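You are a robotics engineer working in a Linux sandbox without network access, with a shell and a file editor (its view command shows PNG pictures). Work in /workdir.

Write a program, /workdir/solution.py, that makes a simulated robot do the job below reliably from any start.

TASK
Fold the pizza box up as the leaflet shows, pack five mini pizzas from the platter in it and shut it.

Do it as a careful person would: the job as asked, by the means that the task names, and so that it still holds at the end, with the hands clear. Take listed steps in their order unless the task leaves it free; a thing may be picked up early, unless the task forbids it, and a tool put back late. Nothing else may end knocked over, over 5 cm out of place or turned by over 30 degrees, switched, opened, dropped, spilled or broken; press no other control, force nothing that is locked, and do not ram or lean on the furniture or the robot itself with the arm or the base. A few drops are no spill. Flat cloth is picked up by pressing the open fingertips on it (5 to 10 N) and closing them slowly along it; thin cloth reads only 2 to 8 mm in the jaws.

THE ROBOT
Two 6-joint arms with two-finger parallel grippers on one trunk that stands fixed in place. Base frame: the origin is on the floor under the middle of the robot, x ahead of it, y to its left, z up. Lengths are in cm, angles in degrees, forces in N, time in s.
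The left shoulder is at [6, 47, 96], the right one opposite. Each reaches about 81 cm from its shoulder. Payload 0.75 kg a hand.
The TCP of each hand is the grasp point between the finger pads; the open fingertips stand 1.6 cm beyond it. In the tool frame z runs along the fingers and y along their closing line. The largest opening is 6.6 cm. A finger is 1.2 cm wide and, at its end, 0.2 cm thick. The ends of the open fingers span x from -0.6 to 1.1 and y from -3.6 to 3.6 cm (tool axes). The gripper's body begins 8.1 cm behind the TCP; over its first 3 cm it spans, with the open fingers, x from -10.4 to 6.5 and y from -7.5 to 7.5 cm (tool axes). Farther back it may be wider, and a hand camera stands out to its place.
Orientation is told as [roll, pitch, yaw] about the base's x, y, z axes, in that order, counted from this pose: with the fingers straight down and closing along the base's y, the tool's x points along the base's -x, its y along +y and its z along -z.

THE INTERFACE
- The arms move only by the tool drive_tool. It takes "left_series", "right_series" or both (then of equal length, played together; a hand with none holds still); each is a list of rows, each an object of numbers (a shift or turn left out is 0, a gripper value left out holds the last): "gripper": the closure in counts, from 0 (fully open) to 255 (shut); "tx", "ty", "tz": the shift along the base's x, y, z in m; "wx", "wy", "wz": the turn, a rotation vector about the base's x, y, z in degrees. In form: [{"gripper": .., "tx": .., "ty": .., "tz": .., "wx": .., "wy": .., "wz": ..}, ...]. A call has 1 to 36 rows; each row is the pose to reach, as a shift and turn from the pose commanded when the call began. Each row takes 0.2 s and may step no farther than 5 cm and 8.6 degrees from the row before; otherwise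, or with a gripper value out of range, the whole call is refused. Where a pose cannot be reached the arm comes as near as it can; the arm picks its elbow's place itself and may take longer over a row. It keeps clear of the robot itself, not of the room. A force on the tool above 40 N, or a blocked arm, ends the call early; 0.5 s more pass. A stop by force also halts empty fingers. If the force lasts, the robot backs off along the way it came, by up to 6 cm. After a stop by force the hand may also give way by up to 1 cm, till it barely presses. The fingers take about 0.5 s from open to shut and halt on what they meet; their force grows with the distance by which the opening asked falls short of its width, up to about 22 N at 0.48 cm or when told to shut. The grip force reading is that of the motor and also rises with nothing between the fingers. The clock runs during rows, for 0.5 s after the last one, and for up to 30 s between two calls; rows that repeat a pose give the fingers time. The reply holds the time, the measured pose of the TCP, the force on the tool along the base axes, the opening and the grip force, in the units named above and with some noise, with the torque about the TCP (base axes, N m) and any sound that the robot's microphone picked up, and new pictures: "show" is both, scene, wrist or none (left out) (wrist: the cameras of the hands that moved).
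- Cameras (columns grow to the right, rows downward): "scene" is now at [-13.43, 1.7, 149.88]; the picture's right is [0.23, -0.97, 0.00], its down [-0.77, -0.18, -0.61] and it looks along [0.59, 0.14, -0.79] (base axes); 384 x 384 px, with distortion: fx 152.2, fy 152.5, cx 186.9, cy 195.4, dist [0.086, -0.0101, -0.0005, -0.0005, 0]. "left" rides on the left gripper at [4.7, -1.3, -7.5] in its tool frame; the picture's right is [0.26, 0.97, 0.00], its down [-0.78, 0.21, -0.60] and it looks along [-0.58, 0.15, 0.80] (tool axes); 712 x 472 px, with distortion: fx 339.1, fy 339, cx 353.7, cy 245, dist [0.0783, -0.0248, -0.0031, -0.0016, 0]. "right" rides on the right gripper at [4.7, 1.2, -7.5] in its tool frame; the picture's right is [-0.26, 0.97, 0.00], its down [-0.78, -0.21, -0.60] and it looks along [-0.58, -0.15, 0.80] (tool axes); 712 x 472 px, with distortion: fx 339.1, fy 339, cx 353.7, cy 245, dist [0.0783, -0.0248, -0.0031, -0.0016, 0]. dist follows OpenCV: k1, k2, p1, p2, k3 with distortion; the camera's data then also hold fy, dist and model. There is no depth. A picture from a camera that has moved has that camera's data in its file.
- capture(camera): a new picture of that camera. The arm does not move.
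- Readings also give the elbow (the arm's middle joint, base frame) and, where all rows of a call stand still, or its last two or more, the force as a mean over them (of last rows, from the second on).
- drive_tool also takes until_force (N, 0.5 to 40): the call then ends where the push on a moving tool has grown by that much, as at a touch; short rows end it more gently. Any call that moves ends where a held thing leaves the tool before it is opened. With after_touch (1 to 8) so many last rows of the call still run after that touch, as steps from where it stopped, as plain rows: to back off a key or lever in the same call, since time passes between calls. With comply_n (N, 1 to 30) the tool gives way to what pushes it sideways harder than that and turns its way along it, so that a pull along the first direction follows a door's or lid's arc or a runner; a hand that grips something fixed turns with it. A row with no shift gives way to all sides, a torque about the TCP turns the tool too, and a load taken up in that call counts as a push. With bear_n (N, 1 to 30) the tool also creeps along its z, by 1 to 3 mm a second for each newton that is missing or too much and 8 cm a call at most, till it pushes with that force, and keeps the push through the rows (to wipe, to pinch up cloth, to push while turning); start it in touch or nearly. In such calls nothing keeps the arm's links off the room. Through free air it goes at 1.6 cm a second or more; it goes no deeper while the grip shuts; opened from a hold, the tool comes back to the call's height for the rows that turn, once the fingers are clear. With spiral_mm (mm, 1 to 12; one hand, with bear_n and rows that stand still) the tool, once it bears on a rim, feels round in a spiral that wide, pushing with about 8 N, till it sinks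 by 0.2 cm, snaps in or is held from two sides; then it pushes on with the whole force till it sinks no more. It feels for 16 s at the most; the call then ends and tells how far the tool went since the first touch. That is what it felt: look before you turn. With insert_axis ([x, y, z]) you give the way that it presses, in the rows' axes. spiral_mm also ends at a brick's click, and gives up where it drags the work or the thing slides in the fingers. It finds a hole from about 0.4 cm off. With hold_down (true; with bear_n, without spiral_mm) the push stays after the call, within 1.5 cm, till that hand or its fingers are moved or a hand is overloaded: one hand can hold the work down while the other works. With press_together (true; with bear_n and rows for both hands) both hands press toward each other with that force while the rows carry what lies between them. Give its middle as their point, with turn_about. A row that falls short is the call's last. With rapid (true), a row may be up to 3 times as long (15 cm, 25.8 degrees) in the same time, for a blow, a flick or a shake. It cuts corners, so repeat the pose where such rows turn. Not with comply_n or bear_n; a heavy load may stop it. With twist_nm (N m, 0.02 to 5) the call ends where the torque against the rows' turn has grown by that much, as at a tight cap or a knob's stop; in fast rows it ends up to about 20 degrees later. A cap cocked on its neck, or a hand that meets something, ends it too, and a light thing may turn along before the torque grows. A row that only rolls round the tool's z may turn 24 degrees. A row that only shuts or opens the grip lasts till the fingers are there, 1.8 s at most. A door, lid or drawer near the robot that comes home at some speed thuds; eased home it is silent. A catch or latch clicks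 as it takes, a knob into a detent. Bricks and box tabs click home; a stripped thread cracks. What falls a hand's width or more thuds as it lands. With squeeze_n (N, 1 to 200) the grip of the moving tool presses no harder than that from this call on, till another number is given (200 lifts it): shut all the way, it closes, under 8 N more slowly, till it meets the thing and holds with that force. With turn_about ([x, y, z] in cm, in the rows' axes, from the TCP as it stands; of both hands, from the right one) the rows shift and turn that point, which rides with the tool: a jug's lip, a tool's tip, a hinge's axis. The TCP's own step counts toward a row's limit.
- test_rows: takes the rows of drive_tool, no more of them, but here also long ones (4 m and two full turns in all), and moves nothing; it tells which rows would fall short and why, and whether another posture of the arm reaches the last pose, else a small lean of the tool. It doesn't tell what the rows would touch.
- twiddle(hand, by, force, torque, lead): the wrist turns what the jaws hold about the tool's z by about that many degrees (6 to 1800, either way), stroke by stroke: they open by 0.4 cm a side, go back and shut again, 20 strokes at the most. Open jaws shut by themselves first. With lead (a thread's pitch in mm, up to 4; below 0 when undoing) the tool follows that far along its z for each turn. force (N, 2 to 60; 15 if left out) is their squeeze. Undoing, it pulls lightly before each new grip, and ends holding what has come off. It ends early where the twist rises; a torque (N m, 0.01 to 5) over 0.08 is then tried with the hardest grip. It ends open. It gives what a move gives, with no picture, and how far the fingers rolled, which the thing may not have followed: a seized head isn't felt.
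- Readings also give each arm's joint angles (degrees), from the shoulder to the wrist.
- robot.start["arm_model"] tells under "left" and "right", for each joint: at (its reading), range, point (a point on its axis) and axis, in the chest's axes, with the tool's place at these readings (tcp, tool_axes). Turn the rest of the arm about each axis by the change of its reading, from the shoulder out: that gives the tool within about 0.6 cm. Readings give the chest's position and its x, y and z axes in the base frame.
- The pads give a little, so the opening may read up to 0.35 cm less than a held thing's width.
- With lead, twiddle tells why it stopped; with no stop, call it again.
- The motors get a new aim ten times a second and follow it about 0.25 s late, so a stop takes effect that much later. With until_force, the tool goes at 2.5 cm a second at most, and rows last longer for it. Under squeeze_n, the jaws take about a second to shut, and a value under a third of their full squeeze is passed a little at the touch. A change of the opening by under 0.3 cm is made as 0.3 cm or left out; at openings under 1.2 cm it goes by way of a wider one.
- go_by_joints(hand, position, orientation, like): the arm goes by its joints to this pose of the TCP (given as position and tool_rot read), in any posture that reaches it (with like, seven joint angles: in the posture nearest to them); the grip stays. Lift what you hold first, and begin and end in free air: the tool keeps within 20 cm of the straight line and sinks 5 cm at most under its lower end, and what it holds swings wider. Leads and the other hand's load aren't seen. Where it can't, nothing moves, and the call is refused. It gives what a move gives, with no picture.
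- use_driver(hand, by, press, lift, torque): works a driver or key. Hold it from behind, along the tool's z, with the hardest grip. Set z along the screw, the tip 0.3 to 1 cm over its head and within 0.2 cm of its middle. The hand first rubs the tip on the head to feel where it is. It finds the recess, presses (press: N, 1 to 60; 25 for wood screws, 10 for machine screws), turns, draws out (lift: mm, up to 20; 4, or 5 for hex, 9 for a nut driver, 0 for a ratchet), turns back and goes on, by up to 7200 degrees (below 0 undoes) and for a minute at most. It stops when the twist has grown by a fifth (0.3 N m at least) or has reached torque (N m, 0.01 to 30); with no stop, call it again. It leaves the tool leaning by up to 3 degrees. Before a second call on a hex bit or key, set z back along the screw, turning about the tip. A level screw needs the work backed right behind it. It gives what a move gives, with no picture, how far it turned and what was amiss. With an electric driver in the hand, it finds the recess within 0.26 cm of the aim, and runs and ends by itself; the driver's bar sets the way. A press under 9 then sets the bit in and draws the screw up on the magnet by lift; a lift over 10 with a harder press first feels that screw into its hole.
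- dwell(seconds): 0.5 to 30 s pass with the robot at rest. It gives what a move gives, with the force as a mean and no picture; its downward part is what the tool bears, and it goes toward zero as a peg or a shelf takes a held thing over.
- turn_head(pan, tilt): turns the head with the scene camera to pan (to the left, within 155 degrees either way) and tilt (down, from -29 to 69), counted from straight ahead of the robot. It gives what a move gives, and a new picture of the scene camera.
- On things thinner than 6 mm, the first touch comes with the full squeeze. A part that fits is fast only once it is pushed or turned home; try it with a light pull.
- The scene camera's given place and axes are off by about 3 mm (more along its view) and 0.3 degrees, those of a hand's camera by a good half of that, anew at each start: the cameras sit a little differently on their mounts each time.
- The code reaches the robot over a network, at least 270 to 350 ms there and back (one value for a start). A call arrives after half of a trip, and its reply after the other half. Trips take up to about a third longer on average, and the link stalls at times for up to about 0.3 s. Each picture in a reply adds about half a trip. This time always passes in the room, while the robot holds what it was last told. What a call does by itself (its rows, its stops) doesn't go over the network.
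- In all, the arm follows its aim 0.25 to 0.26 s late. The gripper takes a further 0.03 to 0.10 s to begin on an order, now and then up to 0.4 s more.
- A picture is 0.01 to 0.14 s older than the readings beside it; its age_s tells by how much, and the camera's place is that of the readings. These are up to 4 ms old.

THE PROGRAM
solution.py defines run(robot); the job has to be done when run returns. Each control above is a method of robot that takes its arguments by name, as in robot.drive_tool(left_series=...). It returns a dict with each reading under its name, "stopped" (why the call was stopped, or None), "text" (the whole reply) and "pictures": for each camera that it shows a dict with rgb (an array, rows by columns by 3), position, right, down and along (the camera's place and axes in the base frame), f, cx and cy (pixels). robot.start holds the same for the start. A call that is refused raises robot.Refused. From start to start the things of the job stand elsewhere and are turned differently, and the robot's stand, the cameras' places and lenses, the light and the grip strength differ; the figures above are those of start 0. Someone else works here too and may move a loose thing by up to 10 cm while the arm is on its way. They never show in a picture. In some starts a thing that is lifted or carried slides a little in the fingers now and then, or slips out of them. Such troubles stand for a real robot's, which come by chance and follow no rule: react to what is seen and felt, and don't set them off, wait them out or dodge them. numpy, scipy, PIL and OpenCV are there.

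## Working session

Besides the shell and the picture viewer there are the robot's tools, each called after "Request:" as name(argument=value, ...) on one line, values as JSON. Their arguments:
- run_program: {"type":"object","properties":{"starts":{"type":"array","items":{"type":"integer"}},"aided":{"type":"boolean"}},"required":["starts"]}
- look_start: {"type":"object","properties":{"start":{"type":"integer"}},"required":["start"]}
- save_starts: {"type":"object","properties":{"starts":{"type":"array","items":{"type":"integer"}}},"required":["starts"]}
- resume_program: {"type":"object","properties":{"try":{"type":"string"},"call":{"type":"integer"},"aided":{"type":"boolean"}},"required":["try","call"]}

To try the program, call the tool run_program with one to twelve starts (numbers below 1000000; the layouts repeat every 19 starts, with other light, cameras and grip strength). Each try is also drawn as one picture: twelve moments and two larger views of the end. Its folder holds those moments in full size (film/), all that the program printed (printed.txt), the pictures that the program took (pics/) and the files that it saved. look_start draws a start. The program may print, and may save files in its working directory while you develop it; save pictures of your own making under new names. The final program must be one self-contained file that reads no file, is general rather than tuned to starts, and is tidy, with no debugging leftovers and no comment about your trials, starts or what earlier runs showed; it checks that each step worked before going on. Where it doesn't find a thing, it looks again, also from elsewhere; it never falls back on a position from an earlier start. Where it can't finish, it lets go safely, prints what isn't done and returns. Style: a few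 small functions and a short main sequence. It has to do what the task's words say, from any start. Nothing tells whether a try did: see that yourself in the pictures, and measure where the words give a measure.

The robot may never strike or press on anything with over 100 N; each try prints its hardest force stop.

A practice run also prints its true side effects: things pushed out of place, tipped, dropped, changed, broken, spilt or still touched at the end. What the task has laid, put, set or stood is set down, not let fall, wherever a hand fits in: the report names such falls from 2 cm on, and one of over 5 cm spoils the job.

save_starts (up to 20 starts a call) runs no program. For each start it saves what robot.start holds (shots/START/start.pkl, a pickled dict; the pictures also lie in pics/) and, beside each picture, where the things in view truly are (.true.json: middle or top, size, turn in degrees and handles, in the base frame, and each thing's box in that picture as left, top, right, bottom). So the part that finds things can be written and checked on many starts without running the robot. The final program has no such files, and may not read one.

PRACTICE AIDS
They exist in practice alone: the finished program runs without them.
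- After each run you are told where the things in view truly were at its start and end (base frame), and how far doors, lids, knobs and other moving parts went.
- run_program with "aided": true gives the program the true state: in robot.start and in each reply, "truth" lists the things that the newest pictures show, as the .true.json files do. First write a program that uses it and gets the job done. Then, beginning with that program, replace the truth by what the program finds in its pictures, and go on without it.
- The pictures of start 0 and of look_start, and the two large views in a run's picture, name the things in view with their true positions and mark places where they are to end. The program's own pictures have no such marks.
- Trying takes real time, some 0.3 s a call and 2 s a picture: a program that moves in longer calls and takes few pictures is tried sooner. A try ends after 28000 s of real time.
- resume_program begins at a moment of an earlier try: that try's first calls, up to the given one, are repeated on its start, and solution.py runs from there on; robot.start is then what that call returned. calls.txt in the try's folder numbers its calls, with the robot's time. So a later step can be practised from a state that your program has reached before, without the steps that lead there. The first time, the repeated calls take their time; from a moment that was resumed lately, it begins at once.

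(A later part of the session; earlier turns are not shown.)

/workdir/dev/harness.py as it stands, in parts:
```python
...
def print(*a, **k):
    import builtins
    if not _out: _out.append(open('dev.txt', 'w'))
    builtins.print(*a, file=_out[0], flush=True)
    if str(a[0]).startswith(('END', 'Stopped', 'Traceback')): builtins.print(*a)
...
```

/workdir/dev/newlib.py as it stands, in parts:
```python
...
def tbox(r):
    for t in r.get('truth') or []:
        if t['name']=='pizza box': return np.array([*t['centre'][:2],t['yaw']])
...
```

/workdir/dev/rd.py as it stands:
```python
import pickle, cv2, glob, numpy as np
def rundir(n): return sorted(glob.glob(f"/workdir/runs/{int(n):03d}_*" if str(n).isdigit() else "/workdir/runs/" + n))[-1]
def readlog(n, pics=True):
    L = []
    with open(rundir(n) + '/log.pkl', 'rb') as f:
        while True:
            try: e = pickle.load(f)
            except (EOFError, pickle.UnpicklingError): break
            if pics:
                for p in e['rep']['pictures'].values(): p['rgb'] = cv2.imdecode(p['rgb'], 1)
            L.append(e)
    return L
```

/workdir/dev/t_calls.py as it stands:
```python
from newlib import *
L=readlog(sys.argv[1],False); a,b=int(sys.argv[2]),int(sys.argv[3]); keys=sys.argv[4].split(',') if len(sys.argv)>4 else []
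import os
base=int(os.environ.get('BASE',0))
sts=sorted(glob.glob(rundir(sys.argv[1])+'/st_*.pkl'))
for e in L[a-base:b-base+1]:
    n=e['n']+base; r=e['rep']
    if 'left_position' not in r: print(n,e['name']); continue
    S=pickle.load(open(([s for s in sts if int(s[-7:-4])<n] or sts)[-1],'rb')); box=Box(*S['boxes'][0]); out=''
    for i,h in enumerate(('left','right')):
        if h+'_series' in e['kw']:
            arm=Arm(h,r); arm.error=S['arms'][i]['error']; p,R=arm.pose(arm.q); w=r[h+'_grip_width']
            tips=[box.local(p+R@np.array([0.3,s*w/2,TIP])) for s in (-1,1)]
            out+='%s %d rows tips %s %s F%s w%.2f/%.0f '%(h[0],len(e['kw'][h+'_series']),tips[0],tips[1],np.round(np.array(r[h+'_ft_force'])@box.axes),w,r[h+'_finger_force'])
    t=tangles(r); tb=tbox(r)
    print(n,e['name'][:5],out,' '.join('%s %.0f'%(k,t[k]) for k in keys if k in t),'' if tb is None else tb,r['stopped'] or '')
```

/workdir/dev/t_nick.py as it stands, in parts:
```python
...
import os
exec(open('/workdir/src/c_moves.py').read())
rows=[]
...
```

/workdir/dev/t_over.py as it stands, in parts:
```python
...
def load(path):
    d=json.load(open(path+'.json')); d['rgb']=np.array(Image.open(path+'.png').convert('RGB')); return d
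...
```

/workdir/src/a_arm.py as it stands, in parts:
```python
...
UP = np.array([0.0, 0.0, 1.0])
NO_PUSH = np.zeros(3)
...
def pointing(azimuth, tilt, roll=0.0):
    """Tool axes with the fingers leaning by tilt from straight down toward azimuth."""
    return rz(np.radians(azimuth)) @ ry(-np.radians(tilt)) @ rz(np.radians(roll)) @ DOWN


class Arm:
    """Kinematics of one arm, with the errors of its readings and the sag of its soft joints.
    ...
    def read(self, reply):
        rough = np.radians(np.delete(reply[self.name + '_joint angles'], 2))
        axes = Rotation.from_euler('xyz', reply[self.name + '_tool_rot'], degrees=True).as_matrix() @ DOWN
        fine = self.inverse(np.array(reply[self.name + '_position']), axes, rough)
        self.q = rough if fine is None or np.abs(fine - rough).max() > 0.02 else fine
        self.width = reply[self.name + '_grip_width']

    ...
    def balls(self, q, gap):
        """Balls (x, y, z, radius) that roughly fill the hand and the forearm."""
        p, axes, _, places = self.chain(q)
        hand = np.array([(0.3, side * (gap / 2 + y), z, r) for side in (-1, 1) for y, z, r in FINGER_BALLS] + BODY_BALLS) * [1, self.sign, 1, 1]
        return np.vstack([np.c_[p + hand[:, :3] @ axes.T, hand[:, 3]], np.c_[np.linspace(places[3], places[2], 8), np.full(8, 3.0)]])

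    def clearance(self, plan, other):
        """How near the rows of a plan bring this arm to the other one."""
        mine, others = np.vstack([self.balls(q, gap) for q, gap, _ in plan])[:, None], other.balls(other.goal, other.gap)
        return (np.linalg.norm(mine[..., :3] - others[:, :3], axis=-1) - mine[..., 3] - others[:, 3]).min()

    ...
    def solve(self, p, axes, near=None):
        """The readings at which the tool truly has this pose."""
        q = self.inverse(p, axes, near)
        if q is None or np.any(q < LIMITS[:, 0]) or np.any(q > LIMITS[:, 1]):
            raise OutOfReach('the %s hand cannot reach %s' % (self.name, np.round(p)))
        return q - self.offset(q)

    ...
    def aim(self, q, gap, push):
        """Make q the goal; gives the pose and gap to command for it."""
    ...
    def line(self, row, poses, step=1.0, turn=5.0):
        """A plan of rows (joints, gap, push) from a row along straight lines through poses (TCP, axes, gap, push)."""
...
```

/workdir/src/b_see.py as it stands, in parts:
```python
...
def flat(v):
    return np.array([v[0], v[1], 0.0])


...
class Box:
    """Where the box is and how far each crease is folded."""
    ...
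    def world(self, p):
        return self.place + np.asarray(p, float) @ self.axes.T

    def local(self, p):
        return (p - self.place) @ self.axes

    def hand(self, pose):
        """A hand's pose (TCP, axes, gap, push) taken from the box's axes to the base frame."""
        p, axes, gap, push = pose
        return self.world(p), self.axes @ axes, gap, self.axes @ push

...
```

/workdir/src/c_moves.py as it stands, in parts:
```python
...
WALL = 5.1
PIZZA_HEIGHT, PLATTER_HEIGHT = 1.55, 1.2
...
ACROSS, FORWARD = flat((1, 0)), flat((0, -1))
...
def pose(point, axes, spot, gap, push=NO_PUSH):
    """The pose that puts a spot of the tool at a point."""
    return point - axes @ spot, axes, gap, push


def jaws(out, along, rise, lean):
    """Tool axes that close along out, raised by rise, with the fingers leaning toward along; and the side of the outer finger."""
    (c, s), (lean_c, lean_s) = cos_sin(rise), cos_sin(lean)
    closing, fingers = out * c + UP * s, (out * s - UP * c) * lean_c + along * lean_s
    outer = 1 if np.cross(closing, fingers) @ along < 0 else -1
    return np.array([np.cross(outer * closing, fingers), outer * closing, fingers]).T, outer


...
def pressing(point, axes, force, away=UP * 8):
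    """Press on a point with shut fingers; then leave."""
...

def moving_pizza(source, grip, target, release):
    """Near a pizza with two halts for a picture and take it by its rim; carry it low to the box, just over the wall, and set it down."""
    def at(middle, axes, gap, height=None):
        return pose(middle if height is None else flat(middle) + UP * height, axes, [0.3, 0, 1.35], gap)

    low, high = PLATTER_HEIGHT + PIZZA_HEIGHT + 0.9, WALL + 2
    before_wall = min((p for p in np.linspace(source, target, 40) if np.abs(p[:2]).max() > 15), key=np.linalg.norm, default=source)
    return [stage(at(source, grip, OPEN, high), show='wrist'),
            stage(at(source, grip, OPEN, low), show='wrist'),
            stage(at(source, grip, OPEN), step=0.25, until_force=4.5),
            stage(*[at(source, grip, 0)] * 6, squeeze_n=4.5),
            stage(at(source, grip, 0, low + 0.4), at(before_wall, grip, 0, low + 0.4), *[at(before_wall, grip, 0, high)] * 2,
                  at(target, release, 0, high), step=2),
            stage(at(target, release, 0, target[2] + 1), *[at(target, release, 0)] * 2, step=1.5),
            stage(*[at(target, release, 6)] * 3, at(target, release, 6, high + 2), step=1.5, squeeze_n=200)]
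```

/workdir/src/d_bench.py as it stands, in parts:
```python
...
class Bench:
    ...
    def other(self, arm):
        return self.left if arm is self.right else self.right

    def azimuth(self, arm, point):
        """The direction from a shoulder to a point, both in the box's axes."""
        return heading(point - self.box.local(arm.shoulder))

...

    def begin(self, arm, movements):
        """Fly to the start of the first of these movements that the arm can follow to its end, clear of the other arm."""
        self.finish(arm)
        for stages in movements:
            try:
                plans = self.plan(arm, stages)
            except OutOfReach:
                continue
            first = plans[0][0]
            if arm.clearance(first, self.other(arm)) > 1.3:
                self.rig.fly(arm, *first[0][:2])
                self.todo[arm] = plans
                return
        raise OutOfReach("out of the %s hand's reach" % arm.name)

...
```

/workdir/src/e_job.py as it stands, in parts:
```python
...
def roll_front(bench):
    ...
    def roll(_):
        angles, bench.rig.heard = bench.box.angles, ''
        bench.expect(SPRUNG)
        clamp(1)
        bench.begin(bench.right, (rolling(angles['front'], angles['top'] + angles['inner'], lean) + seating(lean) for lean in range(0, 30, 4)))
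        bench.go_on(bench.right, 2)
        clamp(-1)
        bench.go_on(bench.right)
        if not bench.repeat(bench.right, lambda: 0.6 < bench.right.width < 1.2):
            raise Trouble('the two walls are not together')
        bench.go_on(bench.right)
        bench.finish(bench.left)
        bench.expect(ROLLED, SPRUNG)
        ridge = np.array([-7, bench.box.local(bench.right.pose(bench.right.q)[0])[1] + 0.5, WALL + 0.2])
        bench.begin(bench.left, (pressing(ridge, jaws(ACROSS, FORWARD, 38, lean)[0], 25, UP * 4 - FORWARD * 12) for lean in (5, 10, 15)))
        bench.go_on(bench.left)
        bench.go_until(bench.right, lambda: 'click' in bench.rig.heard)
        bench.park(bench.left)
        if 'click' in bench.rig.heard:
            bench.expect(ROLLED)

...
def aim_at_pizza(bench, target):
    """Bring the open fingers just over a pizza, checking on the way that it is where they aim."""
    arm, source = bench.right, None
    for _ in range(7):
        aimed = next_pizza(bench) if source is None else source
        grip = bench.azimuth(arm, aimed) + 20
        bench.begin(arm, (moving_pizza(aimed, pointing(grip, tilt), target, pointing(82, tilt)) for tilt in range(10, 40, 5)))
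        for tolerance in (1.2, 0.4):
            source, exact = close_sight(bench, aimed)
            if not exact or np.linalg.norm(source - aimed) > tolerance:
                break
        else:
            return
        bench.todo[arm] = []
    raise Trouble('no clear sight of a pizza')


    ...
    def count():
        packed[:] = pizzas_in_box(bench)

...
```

```bash
cd /workdir/dev; python3 t_calls.py 074_start0 278 296 front,top,inner 2>&1 | cut -c1-220; python3 - <<'EOF'
from newlib import *
L=readlog('074_start0',False)
for n in (291,292,293): 
    e=L[n]; print(n,e['name'],{k:(len(v) if isinstance(v,list) else v) for k,v in e['kw'].items()}); 
    r=e['rep']
    print(r.get('text','')[:900] if isinstance(r,dict) else r)
EOF
```

```text
278 drive l 6 rows tips [-6.45  0.01 18.48] [-0.95  3.67 18.46] F[ 3. -6.  1.] w6.60/0  front 47 [40.4  4.2  6. ] 
279 drive l 1 rows tips [-6.47  0.06 18.45] [-0.98  3.71 18.43] F[ 3. -6. -0.] w6.60/0  front 47 [40.4  4.2  6. ] 
280 drive l 8 rows tips [8.16 4.29 8.11] [13.17  4.3   7.94] F[-6.  6.  0.] w5.01/0  front 47 top 3 inner 7 [40.4  4.2  6. ] 
281 drive l 20 rows tips [9.52 4.08 1.52] [9.72 4.08 1.53] F[ 5. -5.  1.] w0.20/22  front 45 top 3 [40.5  4.1  6. ] 
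282 drive r 12 rows tips [  5.55 -20.95   9.33] [  5.55 -20.95   9.33] F[-5. -3.  1.] w0.00/18  front 45 top 3 inner 7 [40.5  4.1  6. ] 
283 drive r 18 rows tips [  5.4  -14.38   7.36] [  5.39 -10.49   9.35] F[-7. -6.  3.] w4.37/0  front 84 top 5 inner 8 [40.5  4.2  6. ] 
284 drive r 11 rows tips [  5.28 -10.17   4.06] [ 5.24 -5.89  6.27] F[-8. -6.  8.] w4.82/0  front 91 top 56 inner 20 [40.6  4.4  5. ] 
285 drive l 9 rows tips [7.96 4.02 8.55] [12.99  3.99  8.42] F[ 2. -2. -4.] w5.04/0  front 91 top 58 inner 20 [40.6  4.5  6. ] 
286 drive l 8 rows tips [-12.87   4.06   7.93] [-7.83  4.05  8.12] F[ 4. -6. -3.] w5.04/0  front 91 top 58 inner 20 [40.6  4.5  6. ] 
287 drive l 20 rows tips [-9.69  4.1   1.29] [-9.48  4.1   1.28] F[-3.  5.  6.] w0.21/22  front 90 top 60 inner 19 [40.5  4.5  6. ] 
288 drive r 22 rows tips [  6.08 -10.51   2.5 ] [ 6.13 -6.99  3.48] F[-7. -4. 10.] w3.65/1  front 86 top 84 inner 49 [40.5  4.5  6. ] 
289 drive r 31 rows tips [  5.22 -10.07   2.31] [ 5.22 -9.24  2.31] F[11. 11. -7.] w0.83/22  front 90 top 68 inner 112 [40.3  4.1  5. ] 
290 drive r 3 rows tips [  5.18 -10.12   2.35] [ 5.19 -9.26  2.35] F[11. 11. -7.] w0.86/11  front 90 top 68 inner 112 [40.3  4.1  5. ] 
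291 drive l 9 rows tips [-12.99   3.93   8.28] [-7.98  3.91  8.44] F[-1. -0. -5.] w5.01/0  front 90 top 68 inner 112 [40.4  4.   5. ] 
292 drive l 11 rows tips [-7.25 -8.35 11.74] [-7.25 -8.35 11.74] F[-2.  9.  2.] w0.00/17  front 90 top 68 inner 112 [40.4  4.   5. ] 
293 drive l 6 rows tips [-7.24 -8.37 11.76] [-7.24 -8.37 11.76] F[-1.  8.  0.] w0.00/17  front 90 top 68 inner 112 [40.4  4.   5. ] 
294 drive r 12 rows tips [  5.47 -10.52  14.35] [ 5.45 -8.52 14.37] F[-0.  1. -3.] w2.00/2  front 86 top 60 inner 77 [41.2  2.7  7. ] 
295 drive l 18 rows tips [-8.54 25.77 22.64] [-7.79 32.3  22.61] F[ 4. -4.  1.] w6.57/0  front 49 top 45 inner 61 [41.5  3.7  8. ] 
296 go_by  front 49 top 45 inner 61 [41.5  3.7  8. ] 
291 drive_tool {'left_series': 9}
clock: 871.1
left_position: [29.34, 7.32, 83.71]
left_tool_rot: [3.5, -23.5, -89.9]
left_ft_force: [-0.5, -0.5, -4.6]
left_torque: [-0.14, -0.11, 0.07]
left_grip_width: 5.01
left_finger_force: 0.2
left_joint angles: [55.1, 20.8, 0.0, 110.8, 21.6, 28.6, -51.3]
left_elbow: [15.29, 33.68, 121.91]
right_position: [46.92, -4.42, 78.27]
right_tool_rot: [-4.0, -15.0, 12.7]
right_ft_force: [6.4, 8.7, -3.5]
right_torque: [-0.11, -0.03, -0.05]
right_grip_width: 0.86
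right_finger_force: 11.8
right_joint angles: [50.2, 54.3, 0.0, 57.5, -14.3, 59.5, 44.4]
right_elbow: [23.81, -25.6, 108.69]
left joints allow a turn about the tool's z of: [120.0, -220.0]
chest position: [0.01, 0.0, 96.01]
chest axes: [[1.0, 0.0, 0.0], [0.0, 1.0, 0.0], [0.0, 0.0, 1.0]]
head pan, tilt: [5.1, 55.0]
stops so far: 1, the hardest at 47 N
292 drive_tool {'left_series': 11}
clock: 874.2
left_position: [33.34, -5.13, 87.36]
left_tool_rot: [34.5, -6.0, -94.1]
left_ft_force: [-2.9, 9.0, 1.5]
left_torque: [-0.14, 0.09, -0.07]
left_grip_width: 0.0
left_finger_force: 16.9
left_joint angles: [71.9, 41.2, 0.0, 70.1, -36.8, 55.2, -2.4]
left_elbow: [13.49, 24.02, 114.62]
left hand out of reach, approached as far as the arm can: row 11 (row 11: the arm would meet the other arm; short by 1.4 cm and 6.0 degrees)
right_position: [46.94, -4.46, 78.34]
right_tool_rot: [-4.0, -15.0, 12.7]
right_ft_force: [6.7, 6.8, -4.1]
right_torque: [-0.14, 0.02, -0.02]
right_grip_width: 0.86
right_finger_force: 11.9
right_joint angles: [50.2, 54.2, 0.0, 57.6, -14.3, 59.5, 44.4]
right_elbow: [23.81, -25.6, 108.69]
left joints allow a turn about the tool's z of: [0.0, -20.0]
chest position: [0.01, 0.0, 96.01]
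chest axes: [[1.0, 0.0, 0.0], [0.0, 1.0, 0.0], [0.0, 0.0, 1.0]]
head pan, tilt: [
293 drive_tool {'left_series': 6, 'squeeze_n': 200}
clock: 875.6
left_position: [33.35, -5.15, 87.38]
left_tool_rot: [34.5, -6.0, -94.1]
left_ft_force: [-1.9, 8.0, 0.5]
left_torque: [-0.19, 0.06, -0.09]
left_grip_width: 0.0
left_finger_force: 17.3
left_joint angles: [71.9, 41.2, 0.0, 70.0, -36.8, 55.3, -2.4]
left_elbow: [13.5, 23.9, 114.6]
left hand out of reach, approached as far as the arm can: row 1 (row 1: the arm would meet the other arm; short by 1.6 cm and 1.0 degrees)
right_position: [46.95, -4.46, 78.38]
right_tool_rot: [-4.0, -15.0, 12.6]
right_ft_force: [6.2, 7.1, -3.8]
right_torque: [-0.12, -0.03, -0.02]
right_grip_width: 0.86
right_finger_force: 11.2
right_joint angles: [50.2, 54.1, 0.0, 57.6, -14.3, 59.5, 44.4]
right_elbow: [23.81, -25.6, 108.69]
left joints allow a turn about the tool's z of: [0.0, -20.0]
chest position: [0.01, 0.0, 96.01]
chest axes: [[1.0, 0.0, 0.0], [0.0, 1.0, 0.0], [0.0, 0.0, 1.0]]
head pan, tilt: [5.1,
```

```bash
cd /workdir/dev; cat > t_ridge.py <<'EOF'
from newlib import *
import os
# every move to the ridge in the logs: clearance by my model at its end and whether the robot objected
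for d in sorted(glob.glob('/workdir/runs/0[67]*_start*')):
    name=os.path.basename(d)
    if int(name[:3])<int(sys.argv[1]): continue
    try: L=readlog(name,False)
    except Exception as ex: continue
    for i,e in enumerate(L):
        r=e['rep']
        if 'left_series' in e['kw'] and 'right_position' in r and 0.6<r['right_grip_width']<1.2 and r['left_grip_width']<0.1 and L[i-1]['rep'].get('left_grip_width',0)>4:
            l,rr=Arm('left',r),Arm('right',r); rr.gap=0
            c=l.clearance([(l.q,0,0)],rr)
            m,o=l.balls(l.q,0),rr.balls(rr.q,0); D=np.linalg.norm(m[:,None,:3]-o[:,:3],axis=-1)-m[:,None,3]-o[:,3]
            tb=[tbox(x['rep']) for x in L[max(0,i-14):i+1] if 'truth' in x['rep'] and tbox(x['rep']) is not None]
            print(name,e['n'],'clear %.1f'%c,np.unravel_index(D.argmin(),D.shape),'tilt',r['left_tool_rot'],tb[-1] if tb else '', 'MEET' if 'meet' in r['text'] else '')
EOF
timeout 550 python3 t_ridge.py 62 | sed 's/np.int64//g' | cut -c1-150
```

```text
062_start12 218 clear 5.9 ((10), (24)) tilt [35.9, -7.2, -91.2] [41.1 -2.2 -1. ] 
062_start16 241 clear 5.2 ((0), (20)) tilt [35.5, -6.8, -85.9] [40.7  0.5  0. ] 
062_start2 255 clear 4.9 ((0), (20)) tilt [38.5, -2.8, -90.6] [41.4  1.2  2. ] 
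062_start22 231 clear 5.0 ((10), (24)) tilt [35.6, -4.8, -93.3] [42.4 -1.7  0. ] 
062_start24 230 clear 6.0 ((18), (27)) tilt [35.1, -8.7, -92.2] [42.5 -0.3  1. ] 
062_start25 220 clear 5.1 ((10), (24)) tilt [38.8, -3.8, -93.5] [41.6  0.6  1. ] 
062_start28 216 clear 5.6 ((10), (25)) tilt [38.1, -6.2, -94.0] [42.2  0.7  1. ] 
062_start32 228 clear 6.4 ((10), (25)) tilt [38.8, -3.7, -97.9] [41.5  0.  -1. ] 
062_start34 213 clear 6.4 ((0), (20)) tilt [40.1, -5.9, -91.3] [41.5  0.9  1. ] 
062_start37 236 clear 5.3 ((0), (20)) tilt [38.7, -3.5, -93.2] [42.  1.  1.] 
063_start1 225 clear 6.7 ((0), (20)) tilt [37.4, -5.9, -95.5] [42.1  1.2 -1. ] 
063_start10 209 clear 4.5 ((0), (20)) tilt [37.5, 0.4, -94.5] [41.4  0.7  1. ] 
063_start11 233 clear 5.1 ((10), (24)) tilt [35.9, -6.0, -94.7] [41.1 -0.3 -4. ] 
063_start12 201 clear 6.0 ((10), (24)) tilt [35.8, -7.0, -91.6] [41.  0. -1.] 
063_start16 230 clear 5.2 ((0), (20)) tilt [35.5, -6.5, -84.9] [41.4  1.   2. ] 
063_start17 226 clear 6.6 ((10), (24)) tilt [36.3, -7.5, -95.8] [42.1 -0.3 -1. ] 
063_start24 271 clear 6.3 ((10), (24)) tilt [35.2, -9.3, -92.4] [42.6 -0.1  0. ] 
063_start28 217 clear 5.6 ((10), (25)) tilt [38.3, -6.2, -93.3] [42.   0.6  2. ] 
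063_start34 217 clear 6.6 ((0), (20)) tilt [40.1, -6.0, -91.1] [41.1  0.8  0. ] 
063_start37 232 clear 5.3 ((18), (26)) tilt [38.6, -3.3, -90.5] [42.2  1.   4. ] 
068_start1 240 clear 5.8 ((10), (24)) tilt [37.2, -5.9, -93.7] [42.7  1.4  1. ] 
068_start16 240 clear 5.0 ((18), (26)) tilt [35.8, -6.7, -83.1] [41.   1.3  3. ] 
068_start18 217 clear 5.7 ((0), (20)) tilt [38.5, -3.1, -93.1] [41.6  0.5  1. ] 
068_start35 214 clear 5.3 ((0), (20)) tilt [35.7, -6.8, -86.2] [41.   0.4  0. ] 
068_start9 217 clear 5.8 ((10), (24)) tilt [38.0, -6.0, -93.9] [42.   0.4  1. ] 
069_start41 206 clear 5.4 ((0), (20)) tilt [35.6, -5.1, -94.3] [41.4  0.3 -2. ] 
069_start43 272 clear 6.3 ((10), (24)) tilt [35.3, -8.7, -93.2] [42.  -0.1 -1. ] 
069_start46 210 clear 6.8 ((0), (20)) tilt [37.8, -6.1, -93.7] [41.1  1.2  0. ] 
069_start48 207 clear 4.6 ((0), (20)) tilt [37.7, 0.4, -94.1] [41.1  0.8  1. ] 
069_start49 254 clear 4.3 ((10), (24)) tilt [35.6, -6.2, -90.6] [41.8  0.4  1. ] 
069_start53 230 clear 6.7 ((0), (20)) tilt [40.4, -6.3, -92.1] [40.6  0.8 -1. ] 
069_start55 273 clear 6.3 ((10), (25)) tilt [36.2, -7.4, -94.6] [41.8  0.1  0. ] 
074_start0 292 clear 1.7 ((10), (23)) tilt [34.5, -6.0, -94.1] [40.4  4.   5. ] MEET
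074_start0 321 clear 1.8 ((10), (23)) tilt [31.2, -6.9, -93.8] [41.5  3.7  7. ] MEET
074_start0 350 clear 2.4 ((10), (24)) tilt [39.9, -1.8, -92.9] [41.8  2.7  2. ] 
074_start19 318 clear 2.0 ((10), (23)) tilt [35.5, -9.5, -94.6] [40.8  4.4  7. ] MEET
074_start19 347 clear 1.9 ((10), (23)) tilt [26.9, -4.8, -93.7] [41.1  3.1  6. ] MEET
074_start19 376 clear 2.0 ((10), (23)) tilt [27.0, -4.7, -94.2] [41.1  3.3  7. ] MEET
074_start19 408 clear 2.0 ((10), (23)) tilt [27.0, -4.6, -94.6] [41.  3.  6.] MEET
074_start38 301 clear 1.6 ((10), (23)) tilt [31.6, -6.5, -94.4] [40.9  3.7  6. ] MEET
074_start38 333 clear 1.9 ((10), (23)) tilt [33.0, -6.4, -94.1] [41.   3.6  6. ] MEET
074_start38 362 clear 2.0 ((10), (23)) tilt [29.3, -3.4, -93.3] [41.   3.3  5. ] MEET
074_start38 394 clear 4.1 ((10), (25)) tilt [40.0, -1.7, -91.4] [40.   2.2  3. ] 
074_start57 280 clear 1.7 ((10), (24)) tilt [39.9, -2.0, -88.9] [40.8  3.5  6. ] 
074_start7 391 clear 5.9 ((0), (20)) tilt [35.3, -4.6, -92.9] [41.4  0.3  0. ] 
074_start76 272 clear 2.1 ((10), (24)) tilt [31.1, -2.7, -93.4] [40.6  3.5  5. ] MEET
074_start76 304 clear 2.0 ((10), (23)) tilt [28.0, -4.3, -95.4] [41.2  2.   4. ] MEET
074_start76 344 clear 2.2 ((10), (24)) tilt [40.0, -1.7, -92.2] [39.5  4.1  2. ] 
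```

```bash
cd /workdir/dev; cat > t_ridge2.py <<'EOF'
from newlib import *
for name,n in (('074_start0',291),('074_start19',346),('074_start76',343),('069_start49',253),('063_start10',208)):
    L=readlog(name,False); r=L[n]['rep']
    sts=sorted(glob.glob(rundir(name)+'/st_*.pkl')); S=pickle.load(open([s for s in sts if int(s[-7:-4])<n][-1],'rb'))
    tb=[tbox(x['rep']) for x in L[n-14:n+1] if 'truth' in x['rep'] and tbox(x['rep']) is not None][-1]
    box=Box([tb[0],tb[1],74],tb[2])
    l,rr=Arm('left',r),Arm('right',r); rr.gap=0; l.error=S['arms'][0]['error']; rr.error=S['arms'][1]['error']
    ridge=np.array([-7,box.local(rr.pose(rr.q)[0])[1]+0.5,WALL+0.2]); print(name,tb,r['right_tool_rot'])
    for rise in (38,46):
        out=[]
        for lean in (5,10,15,20,25):
            st=pressing(ridge,jaws(ACROSS,FORWARD,rise,lean)[0],25,UP*4-FORWARD*12)
            try:
                p,axes,gap,_=box.hand(st[0][0][0]); row=(l.solve(p,axes),gap,NO_PUSH)
                plan=l.line(row,[box.hand(x) for x in st[0][0]])
                out.append('%d: %.1f'%(lean,l.clearance(plan,rr)))
            except OutOfReach: out.append('%d: -'%lean)
        print('  rise',rise,out)
EOF
python3 t_ridge2.py
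```

```text
074_start0 [40.4  4.   5. ] [-4.0, -15.0, 12.7]
  rise 38 ['5: 1.3', '10: 2.0', '15: 2.6', '20: 3.0', '25: 3.4']
  rise 46 ['5: 2.7', '10: 3.2', '15: 3.8', '20: 4.0', '25: 4.1']
074_start19 [41.1  3.1  6. ] [-3.9, -10.6, 13.3]
  rise 38 ['5: 1.9', '10: 2.4', '15: 3.0', '20: 3.6', '25: 4.3']
  rise 46 ['5: 3.4', '10: 3.9', '15: 4.4', '20: 4.8', '25: 4.9']
074_start76 [39.5  4.1  2. ] [-3.5, -11.1, 9.3]
  rise 38 ['5: 2.7', '10: 3.3', '15: 3.9', '20: 4.5', '25: 4.5']
  rise 46 ['5: 4.2', '10: 4.6', '15: 4.6', '20: 4.7', '25: 4.7']
069_start49 [41.8  0.4  1. ] [-3.5, -3.7, 2.4]
  rise 38 ['5: 3.6', '10: 4.2', '15: 4.4', '20: 4.3', '25: 4.3']
  rise 46 ['5: 4.5', '10: 4.5', '15: 4.4', '20: 4.4', '25: 4.3']
063_start10 [41.4  0.7  1. ] [0.5, 0.0, -1.1]
  rise 38 ['5: 4.3', '10: 4.2', '15: 4.2', '20: 4.1', '25: 4.1']
  rise 46 ['5: 4.3', '10: 4.2', '15: 4.2', '20: 4.1', '25: 4.1']
```

```bash
cd /workdir; cp -r src tmp/src_074; python3 - <<'EOF'
import re
def sub(f,a,b):
    s=open(f).read(); assert s.count(a)==1,(f,a,s.count(a)); open(f,'w').write(s.replace(a,b))
D,E,C='src/d_bench.py','src/e_job.py','src/c_moves.py'
sub(D,"def begin(self, arm, movements):","def begin(self, arm, movements, room=1.3):")
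sub(D,"self.other(arm)) > 1.3:","self.other(arm)) > room:")
sub(E,"""        bench.begin(bench.left, (pressing(ridge, jaws(ACROSS, FORWARD, 38, lean)[0], 25, UP * 4 - FORWARD * 12) for lean in (5, 10, 15)))
""","""        tools = (jaws(ACROSS, FORWARD, 38 + more, 5 + more)[0] for more in (0, 4, 8, 12))
        bench.begin(bench.left, (pressing(ridge, axes, 25, UP * 4 - FORWARD * 12) for axes in tools), room=3)
""")
sub(C,'''def moving_pizza(source, grip, target, release):
    """Near a pizza with two halts for a picture and take it by its rim; carry it low to the box, just over the wall, and set it down."""
    def at(middle, axes, gap, height=None):
        return pose(middle if height is None else flat(middle) + UP * height, axes, [0.3, 0, 1.35], gap)

    low, high = PLATTER_HEIGHT + PIZZA_HEIGHT + 0.9, WALL + 2
''','''def moving_pizza(source, azimuth, target, tilt, touch):
    """Near a pizza with two halts for a picture and take it by its rim; carry it low to the box, just over the wall, and set it down.

    On the way down, a force of touch means that a finger has met something.
    """
    def at(middle, axes, gap, height=None):
        return pose((middle if height is None else flat(middle) + UP * height) + UP * (tilt - 10) / 70, axes, [0.3, 0, 1.35], gap)

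    grip, release, low, high = pointing(azimuth, tilt), pointing(82, tilt), PLATTER_HEIGHT + PIZZA_HEIGHT + 0.9, WALL + 2
''')
sub(C,"until_force=4.5","until_force=touch")
sub(E,'''    """Bring the open fingers just over a pizza, checking on the way that it is where they aim."""''',
'''    """Bring the open fingers just over a pizza, checking on the way that it is where they aim.

    A stretched arm feels more of its own friction: for a far pizza the fingers lean more, and it takes more force to stop them.
    """''')
sub(E,'''        grip = bench.azimuth(arm, aimed) + 20
        bench.begin(arm, (moving_pizza(aimed, pointing(grip, tilt), target, pointing(82, tilt)) for tilt in range(10, 40, 5)))
''','''        stretch = max(np.linalg.norm(flat(bench.box.world(aimed) - arm.shoulder)) - 57, 0)
        tilts = np.arange(min(10 + 1.7 * stretch, 33), 40, 3)
        bench.begin(arm, (moving_pizza(aimed, bench.azimuth(arm, aimed) + 20, target, tilt, min(4.5 + 1.4 * stretch, 22)) for tilt in tilts))
''')
EOF
cat dev/mk.sh; grep -n "pizza\|until_force" dev/mock.py | head -20; time python3 dev/mock.py 0 1 7 19 2>&1 | tail -12
```

```text
#!/bin/bash
# dev/mk.sh [UNTIL-step|-] [run call step]   |  dev/mk.sh plain
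cd /workdir
cat src/[a-e]_*.py > solution.py
[ "$1" = plain ] && exit
U=None; [ -n "$1" ] && [ "$1" != - ] && U="'$1'"
R=None; [ -n "$2" ] && R="('$(ls -d /workdir/runs/$2* | tail -1)', $3, '$4')"
{ echo; cat dev/logrobot.py; echo "LIMIT, UNTIL, RESUME = ${LIMIT:-4500}, $U, $R"; cat dev/harness.py; [ -n "$EXTRA" ] && cat $EXTRA; } >> solution.py
python3 -c "import solution" && echo built
68:    global View, calibrate, free_place, find_shape, card_map, pizzas_in_box, next_pizza, close_sight
72:    tb=[t for t in things if t['name']=='pizza box'][0]; pizzas=[np.array(t['centre']) for t in things if t['name']=='mini pizza']
75:            if t['name']=='mini pizza' and all(np.linalg.norm(p-t['centre'])>1 for p in pizzas): pizzas.append(np.array(t['centre']))
90:        flag=('PLATTER %.1f '%pl if pl<1.5 and not any(k in what for k in ('pack','pizza','push/','platter')) else '')+('HANDS ' if hh<1.5 else '')+('BOX ' if bc[0]<(1 if flight else 0.3) else '')+('LOW ' if low<(3 if flight else 1) else '')+('DECK ' if deck<1.5 else '')
147:            world['platter']=world['platter'].but(shift); pizzas[:]=[p+shift for p in pizzas]
153:    def pizzas_in_box(bench):
155:    def next_pizza(bench):
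156:        return bench.box.local(pizzas[len(packed)%len(pizzas)])
159:    global aim_at_pizza
160:    if not hasattr(main,'pack0'): main.pack0=aim_at_pizza
161:    def aim_at_pizza(bench,target): main.pack0(bench,target); packed.append(target)
  File "/workdir/src/e_job.py", line 122, in roll_front
    bench.insist('roll the front wall', lambda: bench.box.angles['front'] > 82 and bench.box.angles['inner'] > 80, roll,
    ~~~~~~~~~~~~^^^^^^^^^^^^^^^^^^^^^^^^^^^^^^^^^^^^^^^^^^^^^^^^^^^^^^^^^^^^^^^^^^^^^^^^^^^^^^^^^^^^^^^^^^^^^^^^^^^^^^^^
                 lambda: bench.look(bench.right, (0, -6, 2), 18, 12))
                 ^^^^^^^^^^^^^^^^^^^^^^^^^^^^^^^^^^^^^^^^^^^^^^^^^^^^
  File "/workdir/src/d_bench.py", line 272, in insist
    action(attempt)
    ~~~~~~^^^^^^^^^
  File "/workdir/src/e_job.py", line 113, in roll
    bench.begin(bench.left, (pressing(ridge, axes, 25, UP * 4 - FORWARD * 12) for axes in tools), room=3)
    ~~~~~~~~~~~^^^^^^^^^^^^^^^^^^^^^^^^^^^^^^^^^^^^^^^^^^^^^^^^^^^^^^^^^^^^^^^^^^^^^^^^^^^^^^^^^^^^^^^^^^
TypeError: main.<locals>.begin() got an unexpected keyword argument 'room'
real	0m4.525s
user	0m4.580s
sys	0m0.068s
```

```bash
cd /workdir; sed -i 's/33), 40, 3)/33), 40, 5)/' src/e_job.py; grep -n "def begin" -A8 dev/mock.py | cut -c1-200
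```

```text
105:    def begin(arm,movements):
106-        k=[0]
107-        def counted():
108-            for m in movements:
109-                k[0]+=1; yield m
110-        r=begin0(arm,counted())
111-        if k[0]>1: print('        (choice %d) %s'%(k[0],caller()))
112-        return r
113-    bench.begin=begin
```

```bash
cd /workdir; sed -i 's/def begin(arm,movements):/def begin(arm,movements,**kw):/; s/r=begin0(arm,counted())/r=begin0(arm,counted(),**kw)/' dev/mock.py; time python3 dev/mock.py 0 1 7 19 2>&1 | cut -c1-200 | tail -70
```

```text
start 0
   platter [48.1 -3.5 74.5] 45
   push left [39.3  5.3 74.3] [ 14.1 -14.1   0. ]
        (choice 4) push/push
   platter [ 62.2 -17.6  74.5] 45.0
        (choice 3) nudge_home/swing
        (choice 2) nudge_home/swing
        (choice 2) lay_out/take_shots
        (choice 4) nick/once
  left  curl/once                    rows  12 hands  32.1 box   6.4 back ear-/10   low  7.6 deck  1.4 q5   25..  37 q3>117 DECK 
        (choice 4) tuck_ears/tuck_ear
        (choice 4) raise_front
        (choice 3) roll_front/roll
  right roll_front/roll              rows  19 hands   9.7 box   5.1 inner/10       low  9.2 deck 23.4 q5   37..  42 q3> 82 PLATTER 1.4 
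        (choice 4) one_more/aim_at_pizza
        (choice 2) one_more/aim_at_pizza
   push right [41.4 -6.3 76.5] [-1.7 19.9  0. ]
   platter [ 62.2 -17.6  74.5] 45.0
        (choice 2) tidy_up/draw_platter
   platter [48.1 -3.5 74.5] 45
0 done calls 467 clock 1358 pics 108 
start 1
Traceback (most recent call last):
  File "/workdir/dev/mock.py", line 172, in <module>
    for n in sys.argv[1:]: print('start',n); main(int(n),False)
                                             ~~~~^^^^^^^^^^^^^^
  File "/workdir/dev/mock.py", line 129, in main
    tp=[t for t in things if 'platter' in t['name']][0]
       ~~~~~~~~~~~~~~~~~~~~~~~~~~~~~~~~~~~~~~~~~~~~~^^^
IndexError: list index out of range
real	0m7.811s
user	0m7.887s
sys	0m0.063s
```

```bash
cd /workdir; sed -n 64,175p dev/mock.py | cut -c1-240
```

```text
        return s.reply()
    def dwell(s,**kw): return s.reply()
    def turn_head(s,**kw): return s.reply(True)
def main(n,verbose=True,jitter=(0,0,0)):
    global View, calibrate, free_place, find_shape, card_map, pizzas_in_box, next_pizza, close_sight
    start=pickle.load(open('/workdir/shots/%d/start.pkl'%n,'rb'))
    import json
    things=json.load(open('/workdir/shots/%d/pics/000_scene.true.json'%n))['things']
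    tb=[t for t in things if t['name']=='pizza box'][0]; pizzas=[np.array(t['centre']) for t in things if t['name']=='mini pizza']
    for c in ('left','right'):
        for t in json.load(open('/workdir/shots/%d/pics/000_%s.true.json'%(n,c)))['things']:
            if t['name']=='mini pizza' and all(np.linalg.norm(p-t['centre'])>1 for p in pizzas): pizzas.append(np.array(t['centre']))
    start['truth']=things
    robot=Fake(start); bench=Bench(robot); robot.bench=bench; packed=[]
    def report(what,flight):
        tr,robot.trace=robot.trace,[]
        if not tr: return
        hh=min(apart(arm_balls(bench.left,q['left'],g['left']),arm_balls(bench.right,q['right'],g['right'])) for _,q,g in tr)
        name=tr[0][0]; arm=bench.rig.arms[name=='right']
        balls=[arm_balls(arm,q[name],g[name]) for _,q,g in tr]
        bc=min((box_clear(bench.box,B if flight else B[10:]) for B in balls),key=lambda x:x[0])
        low=min((B[(0 if flight else 10):,2]-B[(0 if flight else 10):,3]).min() for B in balls)-74
        deck=min(np.min(np.hypot(np.maximum(B[:,0]-17,0),np.maximum(B[:,2]-83.3,0))-B[:,3]) for B in balls)
        def slab(B):
            l=world['platter'].local(B[:,:3]); return (np.hypot(np.linalg.norm(np.maximum(np.abs(l[:,:2])-[7.8,12.5],0),axis=1),np.maximum(B[:,2]-76.8,0))-B[:,3]).min()
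        pl=min(slab(B) for B in balls) if n%19==0 else 9
        flag=('PLATTER %.1f '%pl if pl<1.5 and not any(k in what for k in ('pack','pizza','push/','platter')) else '')+('HANDS ' if hh<1.5 else '')+('BOX ' if bc[0]<(1 if flight else 0.3) else '')+('LOW ' if low<(3 if flight else 1) else ''
        q=np.degrees([t[1][name] for t in tr])
        if verbose or flag: print('  %-5s %-28s rows %3d hands %5.1f box %5.1f %-14s low %4.1f deck %4.1f q5 %4.0f..%4.0f q3>%3.0f %s'%(name,what,len(tr),hh,bc[0],bc[1],low,deck,q[:,4].min(),q[:,4].max(),q[:,2].min(),flag))
    def caller():
        return '/'.join([f.name for f in traceback.extract_stack() if f.filename.endswith(('d_bench.py','e_job.py')) and f.name not in ('<lambda>','insist','do','begin','go_on','finish','photograph','view')][-2:])
    fly0,play0=bench.rig.fly,bench.rig.play; state={'fly':False}
    def fly(arm,q,gap):
        state['fly']=True; fly0(arm,q,gap); state['fly']=False; report('fly '+caller(),True)
    def play(arm,plan,**o):
        for q,g,_ in plan: robot.trace.append((arm.name,{a.name:(q if a is arm else a.goal) for a in bench.rig.arms},{a.name:(g if a is arm else a.gap) for a in bench.rig.arms}))
        r=play0(arm,plan,**o)
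        if not state['fly']: report(caller(),False)
        return r
    bench.rig.fly,bench.rig.play=fly,play
    begin0=bench.begin
    def begin(arm,movements,**kw):
        k=[0]
        def counted():
            for m in movements:
                k[0]+=1; yield m
        r=begin0(arm,counted(),**kw)
        if k[0]>1: print('        (choice %d) %s'%(k[0],caller()))
        return r
    bench.begin=begin
    class View:
        def __init__(s,*a): pass
    Arm.camera=lambda s,p,q:(None,None)
    def overview(attempt=0):
        robot.turn_head(); v=View(); v.eye=None; return v
    bench.overview=overview
    def look(arm,target,distance=18,tilt=20,facing=None):
        # the world changes first
        had=any(bench.guesses); bench.box=bench.guessed(bench.guesses[0]); bench.guesses=[{}]
        a=bench.box.angles
        for e in ('back ear+','back ear-'): pass
        target=np.array(target,float)
        if had: bench.view(arm,target,*((distance+4,tilt-12,bench.azimuth(arm,target)+40*arm.sign) if facing is None else (16,5,facing)))
        bench.view(arm,target,distance,tilt,bench.azimuth(arm,target))
    bench.look=look
    tp=[t for t in things if 'platter' in t['name']][0]
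    world={'platter':Platter([*tp['centre'][:2],74.5],45 if n%19==0 else 0),'first':True}
    def find_shape(seen,eye,boxes,within,least):
        return Box([*tb['centre'][:2],74],tb['yaw']) if within>50 else bench.box
    card_map=lambda view: None
    def find_platter():
        bench.park(*bench.rig.arms); robot.turn_head()
        if 'tidy_up' in [f.name for f in traceback.extract_stack()] and world.setdefault('looks',0)<2:
            world['looks']+=1
            if world['looks']==2: world['platter']=bench.platter_home
        bench.platter=world['platter']; print('   platter',bench.platter.place,bench.platter.yaw)
        g=GRID.reshape(-1,2)
        return g[(g@[0.698,0.716]>=19.3)&(g@[-0.716,0.698]>=-65)&(g@[0.853,0.521]<66.4)&~covers(bench.box,np.array([-13,0,150]),CELLS,1).ravel()]
    bench.find_platter=find_platter
    push0=bench.push
    def push(arm,face,shift):
        print('   push',arm.name,face,shift); push0(arm,face,shift)
        if arm is bench.left:
            world['platter']=world['platter'].but(shift); pizzas[:]=[p+shift for p in pizzas]
    bench.push=push
    def calibrate(bench,arms):
        for arm in arms:
            take_shots(bench,arm); touch_blank(bench,arm); arm.error=arm.error+1e-9
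    free_place=lambda view,box: Box([WORK_X+jitter[0],7+jitter[1],74],jitter[2]) if n%19 else None
    def pizzas_in_box(bench):
        t=np.array([-2.5,-2.5,0]); bench.look(bench.right,t,26,10); bench.view(bench.right,t,24,10,bench.azimuth(bench.right,t)+35); return list(packed)
    def next_pizza(bench):
        return bench.box.local(pizzas[len(packed)%len(pizzas)])
    def close_sight(bench,source):
        bench.go_on(bench.right); return source,True
    global aim_at_pizza
    if not hasattr(main,'pack0'): main.pack0=aim_at_pizza
    def aim_at_pizza(bench,target): main.pack0(bench,target); packed.append(target)
    for step in STEPS:
        if verbose: print(step.__name__, 'calls',robot.calls,'clock',round(robot.clock),'pics',robot.pics)
        robot.thin=step.__name__=='roll_front'
        try: step(bench)
        except Trouble as t: print('TROUBLE',n,step.__name__,t); return
    bench.park(*bench.rig.arms)
    print(n,'done calls',robot.calls,'clock',round(robot.clock),'pics',robot.pics,{k:round(v) for k,v in bench.box.angles.items()} if verbose else '')
if __name__=='__main__':
    if sys.argv[1]=='-v': main(int(sys.argv[2]))
    else:
        for n in sys.argv[1:]: print('start',n); main(int(n),False)
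```

```bash
cd /workdir; sed -i "s/    tp=\[t for t in things if 'platter' in t\['name'\]\]\[0\]/    tp=([t for t in things if 'platter' in t['name']]+[{'centre':[45,-20,74]}])[0]/" dev/mock.py; python3 dev/mock.py 1 2 3 7 9 12 2>&1 | cut -c1-200 | tail -70;  python3 dev/mock.py -v 0 2>&1 | cut -c1-200 | sed -n '/^shut/,$p'
```

```text
start 1
        (choice 3) nick/look_at_flap
        (choice 3) curl/look_at_flap
        (choice 3) curl/look_at_flap
        (choice 3) curl/look_at_flap
        (choice 4) tuck_ears/tuck_ear
        (choice 4) raise_front
        (choice 3) one_more/aim_at_pizza
1 done calls 424 clock 1220 pics 96 
start 2
        (choice 3) nick/look_at_flap
        (choice 3) curl/look_at_flap
        (choice 3) curl/look_at_flap
        (choice 3) curl/look_at_flap
        (choice 4) tuck_ears/tuck_ear
        (choice 4) raise_front
        (choice 3) one_more/aim_at_pizza
2 done calls 435 clock 1253 pics 98 
start 3
        (choice 3) lay_out/take_shots
        (choice 2) lay_out/take_shots
        (choice 3) nudge_home/swing
        (choice 3) nick/look_at_flap
        (choice 3) curl/look_at_flap
        (choice 3) curl/look_at_flap
        (choice 3) curl/look_at_flap
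        (choice 4) tuck_ears/tuck_ear
        (choice 4) raise_front
        (choice 3) one_more/aim_at_pizza
3 done calls 418 clock 1205 pics 95 
start 7
        (choice 2) lay_out/take_shots
        (choice 2) one_step/swing
        (choice 2) one_step/swing
        (choice 2) one_step/swing
        (choice 3) nick/look_at_flap
        (choice 3) curl/look_at_flap
        (choice 3) curl/look_at_flap
        (choice 3) curl/look_at_flap
        (choice 4) tuck_ears/tuck_ear
        (choice 4) raise_front
        (choice 3) one_more/aim_at_pizza
7 done calls 520 clock 1531 pics 113 
start 9
        (choice 2) nudge_home/swing
        (choice 3) nick/look_at_flap
        (choice 3) curl/look_at_flap
        (choice 3) curl/look_at_flap
        (choice 3) curl/look_at_flap
        (choice 4) tuck_ears/tuck_ear
        (choice 4) raise_front
        (choice 3) one_more/aim_at_pizza
  right pack/one_more                rows   7 hands  60.0 box  24.1 side-/8        low  9.2 deck  1.2 q5   10..  14 q3>158 DECK 
  right pack/one_more                rows   6 hands  60.5 box  24.1 side-/8        low  9.2 deck  1.2 q5   10..  10 q3>158 DECK 
9 done calls 435 clock 1264 pics 98 
start 12
        (choice 3) nick/look_at_flap
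        (choice 3) curl/look_at_flap
        (choice 3) curl/look_at_flap
        (choice 3) curl/look_at_flap
        (choice 4) tuck_ears/tuck_ear
        (choice 4) raise_front
        (choice 3) one_more/aim_at_pizza
12 done calls 419 clock 1208 pics 95 
shut calls 423 clock 1226 pics 99
  right fly once/tuck_lid            rows  13 hands  21.5 box   6.7 top/5          low 11.8 deck 18.4 q5   44..  76 q3> 65 
  right once/tuck_lid                rows  10 hands  35.5 box   6.2 side-/4        low  5.7 deck 16.4 q5   43..  44 q3>101 
  left  fly once/tuck_lid            rows  19 hands  38.0 box   1.2 flap/0         low 11.6 deck 14.3 q5   51..  80 q3>114 
  left  once/tuck_lid                rows  45 hands  13.0 box   2.0 flap/0         low  9.2 deck 11.3 q5   26..  51 q3>104 
  right once/tuck_lid                rows   9 hands  13.0 box   6.2 side-/4        low  5.7 deck 16.4 q5   43..  51 q3>101 
  left  once/tuck_lid                rows   6 hands  15.4 box   9.5 side-/10       low 14.2 deck 14.5 q5   20..  25 q3> 97 
  right fly once/tuck_lid            rows   7 hands  12.9 box   7.9 flap/5         low 11.3 deck 19.0 q5   52..  56 q3> 99 
  right once/tuck_lid                rows   1 hands  12.9 box  13.9 wing-/8        low 24.1 deck 22.6 q5   56..  56 q3> 99 
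  right fly once/tuck_lid            rows  10 hands  11.1 box   5.5 flap/5         low 13.4 deck 11.5 q5    5..  51 q3>102 
  right once/tuck_lid                rows   1 hands  11.8 box  10.3 wing-/8        low 16.5 deck 11.5 q5    5..   5 q3>131 
  right fly once/tuck_lid            rows  11 hands   7.7 box   5.4 flap/5         low 13.8 deck 12.7 q5    9..  48 q3> 97 
  right once/tuck_lid                rows  13 hands   3.0 box   5.4 flap/10        low 11.3 deck 19.6 q5   39..  48 q3> 92 
  left  once/tuck_lid                rows   3 hands   3.7 box   7.4 lid/10         low 15.2 deck 15.1 q5   20..  22 q3> 99 
  left  fly once/tuck_lid            rows   7 hands   7.1 box   4.5 lid/0          low  9.9 deck 17.0 q5   26..  50 q3>102 
  left  once/tuck_lid                rows  11 hands   8.5 box   5.9 lid/8          low 11.1 deck 14.8 q5   42..  50 q3> 97 
  right once/tuck_lid                rows  61 hands   4.5 box   1.9 flap/10        low 10.1 deck 18.6 q5   39..  63 q3> 68 
  right once/tuck_lid                rows   4 hands   8.6 box   4.1 flap/10        low 11.8 deck 19.2 q5   41..  45 q3> 87 
  left  tuck_lid/park                rows   8 hands  12.0 box   6.6 lid/8          low 11.3 deck 14.9 q5   42..  54 q3>100 
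  left  fly tuck_lid/park            rows  13 hands  15.8 box   9.8 lid/0          low 13.9 deck 18.4 q5   56..  81 q3>102 
  right fly once/look                rows  15 hands  32.4 box   7.0 flap/0         low 11.0 deck 21.6 q5   47..  68 q3> 83 
  right once/look                    rows   1 hands  32.8 box  22.8 wing-/10       low 29.4 deck 25.2 q5   68..  68 q3> 83 
  right fly once/look                rows   9 hands  31.9 box  11.0 wing-/0        low 17.7 deck 15.2 q5   22..  63 q3> 87 
  right once/look                    rows   1 hands  33.4 box  15.6 wing-/10       low 21.6 deck 15.2 q5   22..  22 q3>120 
  right fly shut/once                rows   5 hands  26.6 box   5.5 lid/0          low 11.8 deck 16.7 q5   26..  38 q3> 86 
  right shut/once                    rows   9 hands  26.6 box   5.5 wing-/10       low 10.0 deck 15.8 q5   30..  38 q3> 86 
  right shut/once                    rows   6 hands  26.1 box   5.5 wing-/10       low 10.0 deck 15.8 q5   30..  40 q3> 86 
  right fly shut/look                rows   6 hands  26.7 box  10.8 top/0          low 15.9 deck 21.1 q5   45..  68 q3> 83 
  right shut/look                    rows   1 hands  32.8 box  25.4 side-/10       low 29.4 deck 25.2 q5   68..  68 q3> 83 
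  right fly shut/look                rows   9 hands  31.9 box  12.7 side-/5        low 17.7 deck 15.2 q5   22..  63 q3> 87 
  right shut/look                    rows   1 hands  33.4 box  17.5 side-/10       low 21.6 deck 15.2 q5   22..  22 q3>120 
tidy_up calls 455 clock 1318 pics 105
   push right [41.4 -6.3 76.5] [-1.7 19.9  0. ]
  right fly push_box/push            rows   9 hands  26.7 box   5.7 front/5        low 10.6 deck 16.2 q5   27..  63 q3> 75 
  right push_box/push                rows  11 hands  27.3 box   6.7 front/4        low 10.0 deck 17.0 q5   52..  63 q3> 75 
  right push_box/push                rows  32 hands  15.9 box   1.4 lid/10         low  6.2 deck 15.2 q5   50..  56 q3> 33 
  right fly search/park              rows  19 hands  16.7 box   8.6 front/0        low 12.7 deck 19.3 q5   56..  81 q3> 47 
   platter [ 62.2 -17.6  74.5] 45.0
  right fly tidy_up/draw_platter     rows  17 hands  41.8 box  19.5 wing+/14       low  9.3 deck 23.0 q5   73..  81 q3> 32 
        (choice 2) tidy_up/draw_platter
  right tidy_up/draw_platter         rows  12 hands  46.6 box  20.6 wing+/4        low  8.2 deck 22.0 q5   63..  73 q3> 32 
  right tidy_up/draw_platter         rows  22 hands  30.7 box   9.2 wing+/8        low  8.2 deck 21.6 q5   55..  63 q3> 38 
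  right tidy_up/draw_platter         rows   9 hands  27.5 box   9.2 wing+/8        low  8.2 deck 21.6 q5   56..  65 q3> 51 
  right fly tidy_up/park             rows  15 hands  28.0 box  11.7 wing+/7        low 12.0 deck 21.2 q5   66..  81 q3> 55 
   platter [48.1 -3.5 74.5] 45
0 done calls 467 clock 1358 pics 108 {'front': 90, 'top': 87, 'inner': 92, 'back': 88, 'lid': 94, 'flap': 86, 'side-': 90, 'front ear-': 90, 'back ear-': 94, 'wing-': 92, 'side+': 90, 'front ear+': 90
```

```bash
cd /workdir; LIMIT=4200 dev/mk.sh -
```

```text
built
```

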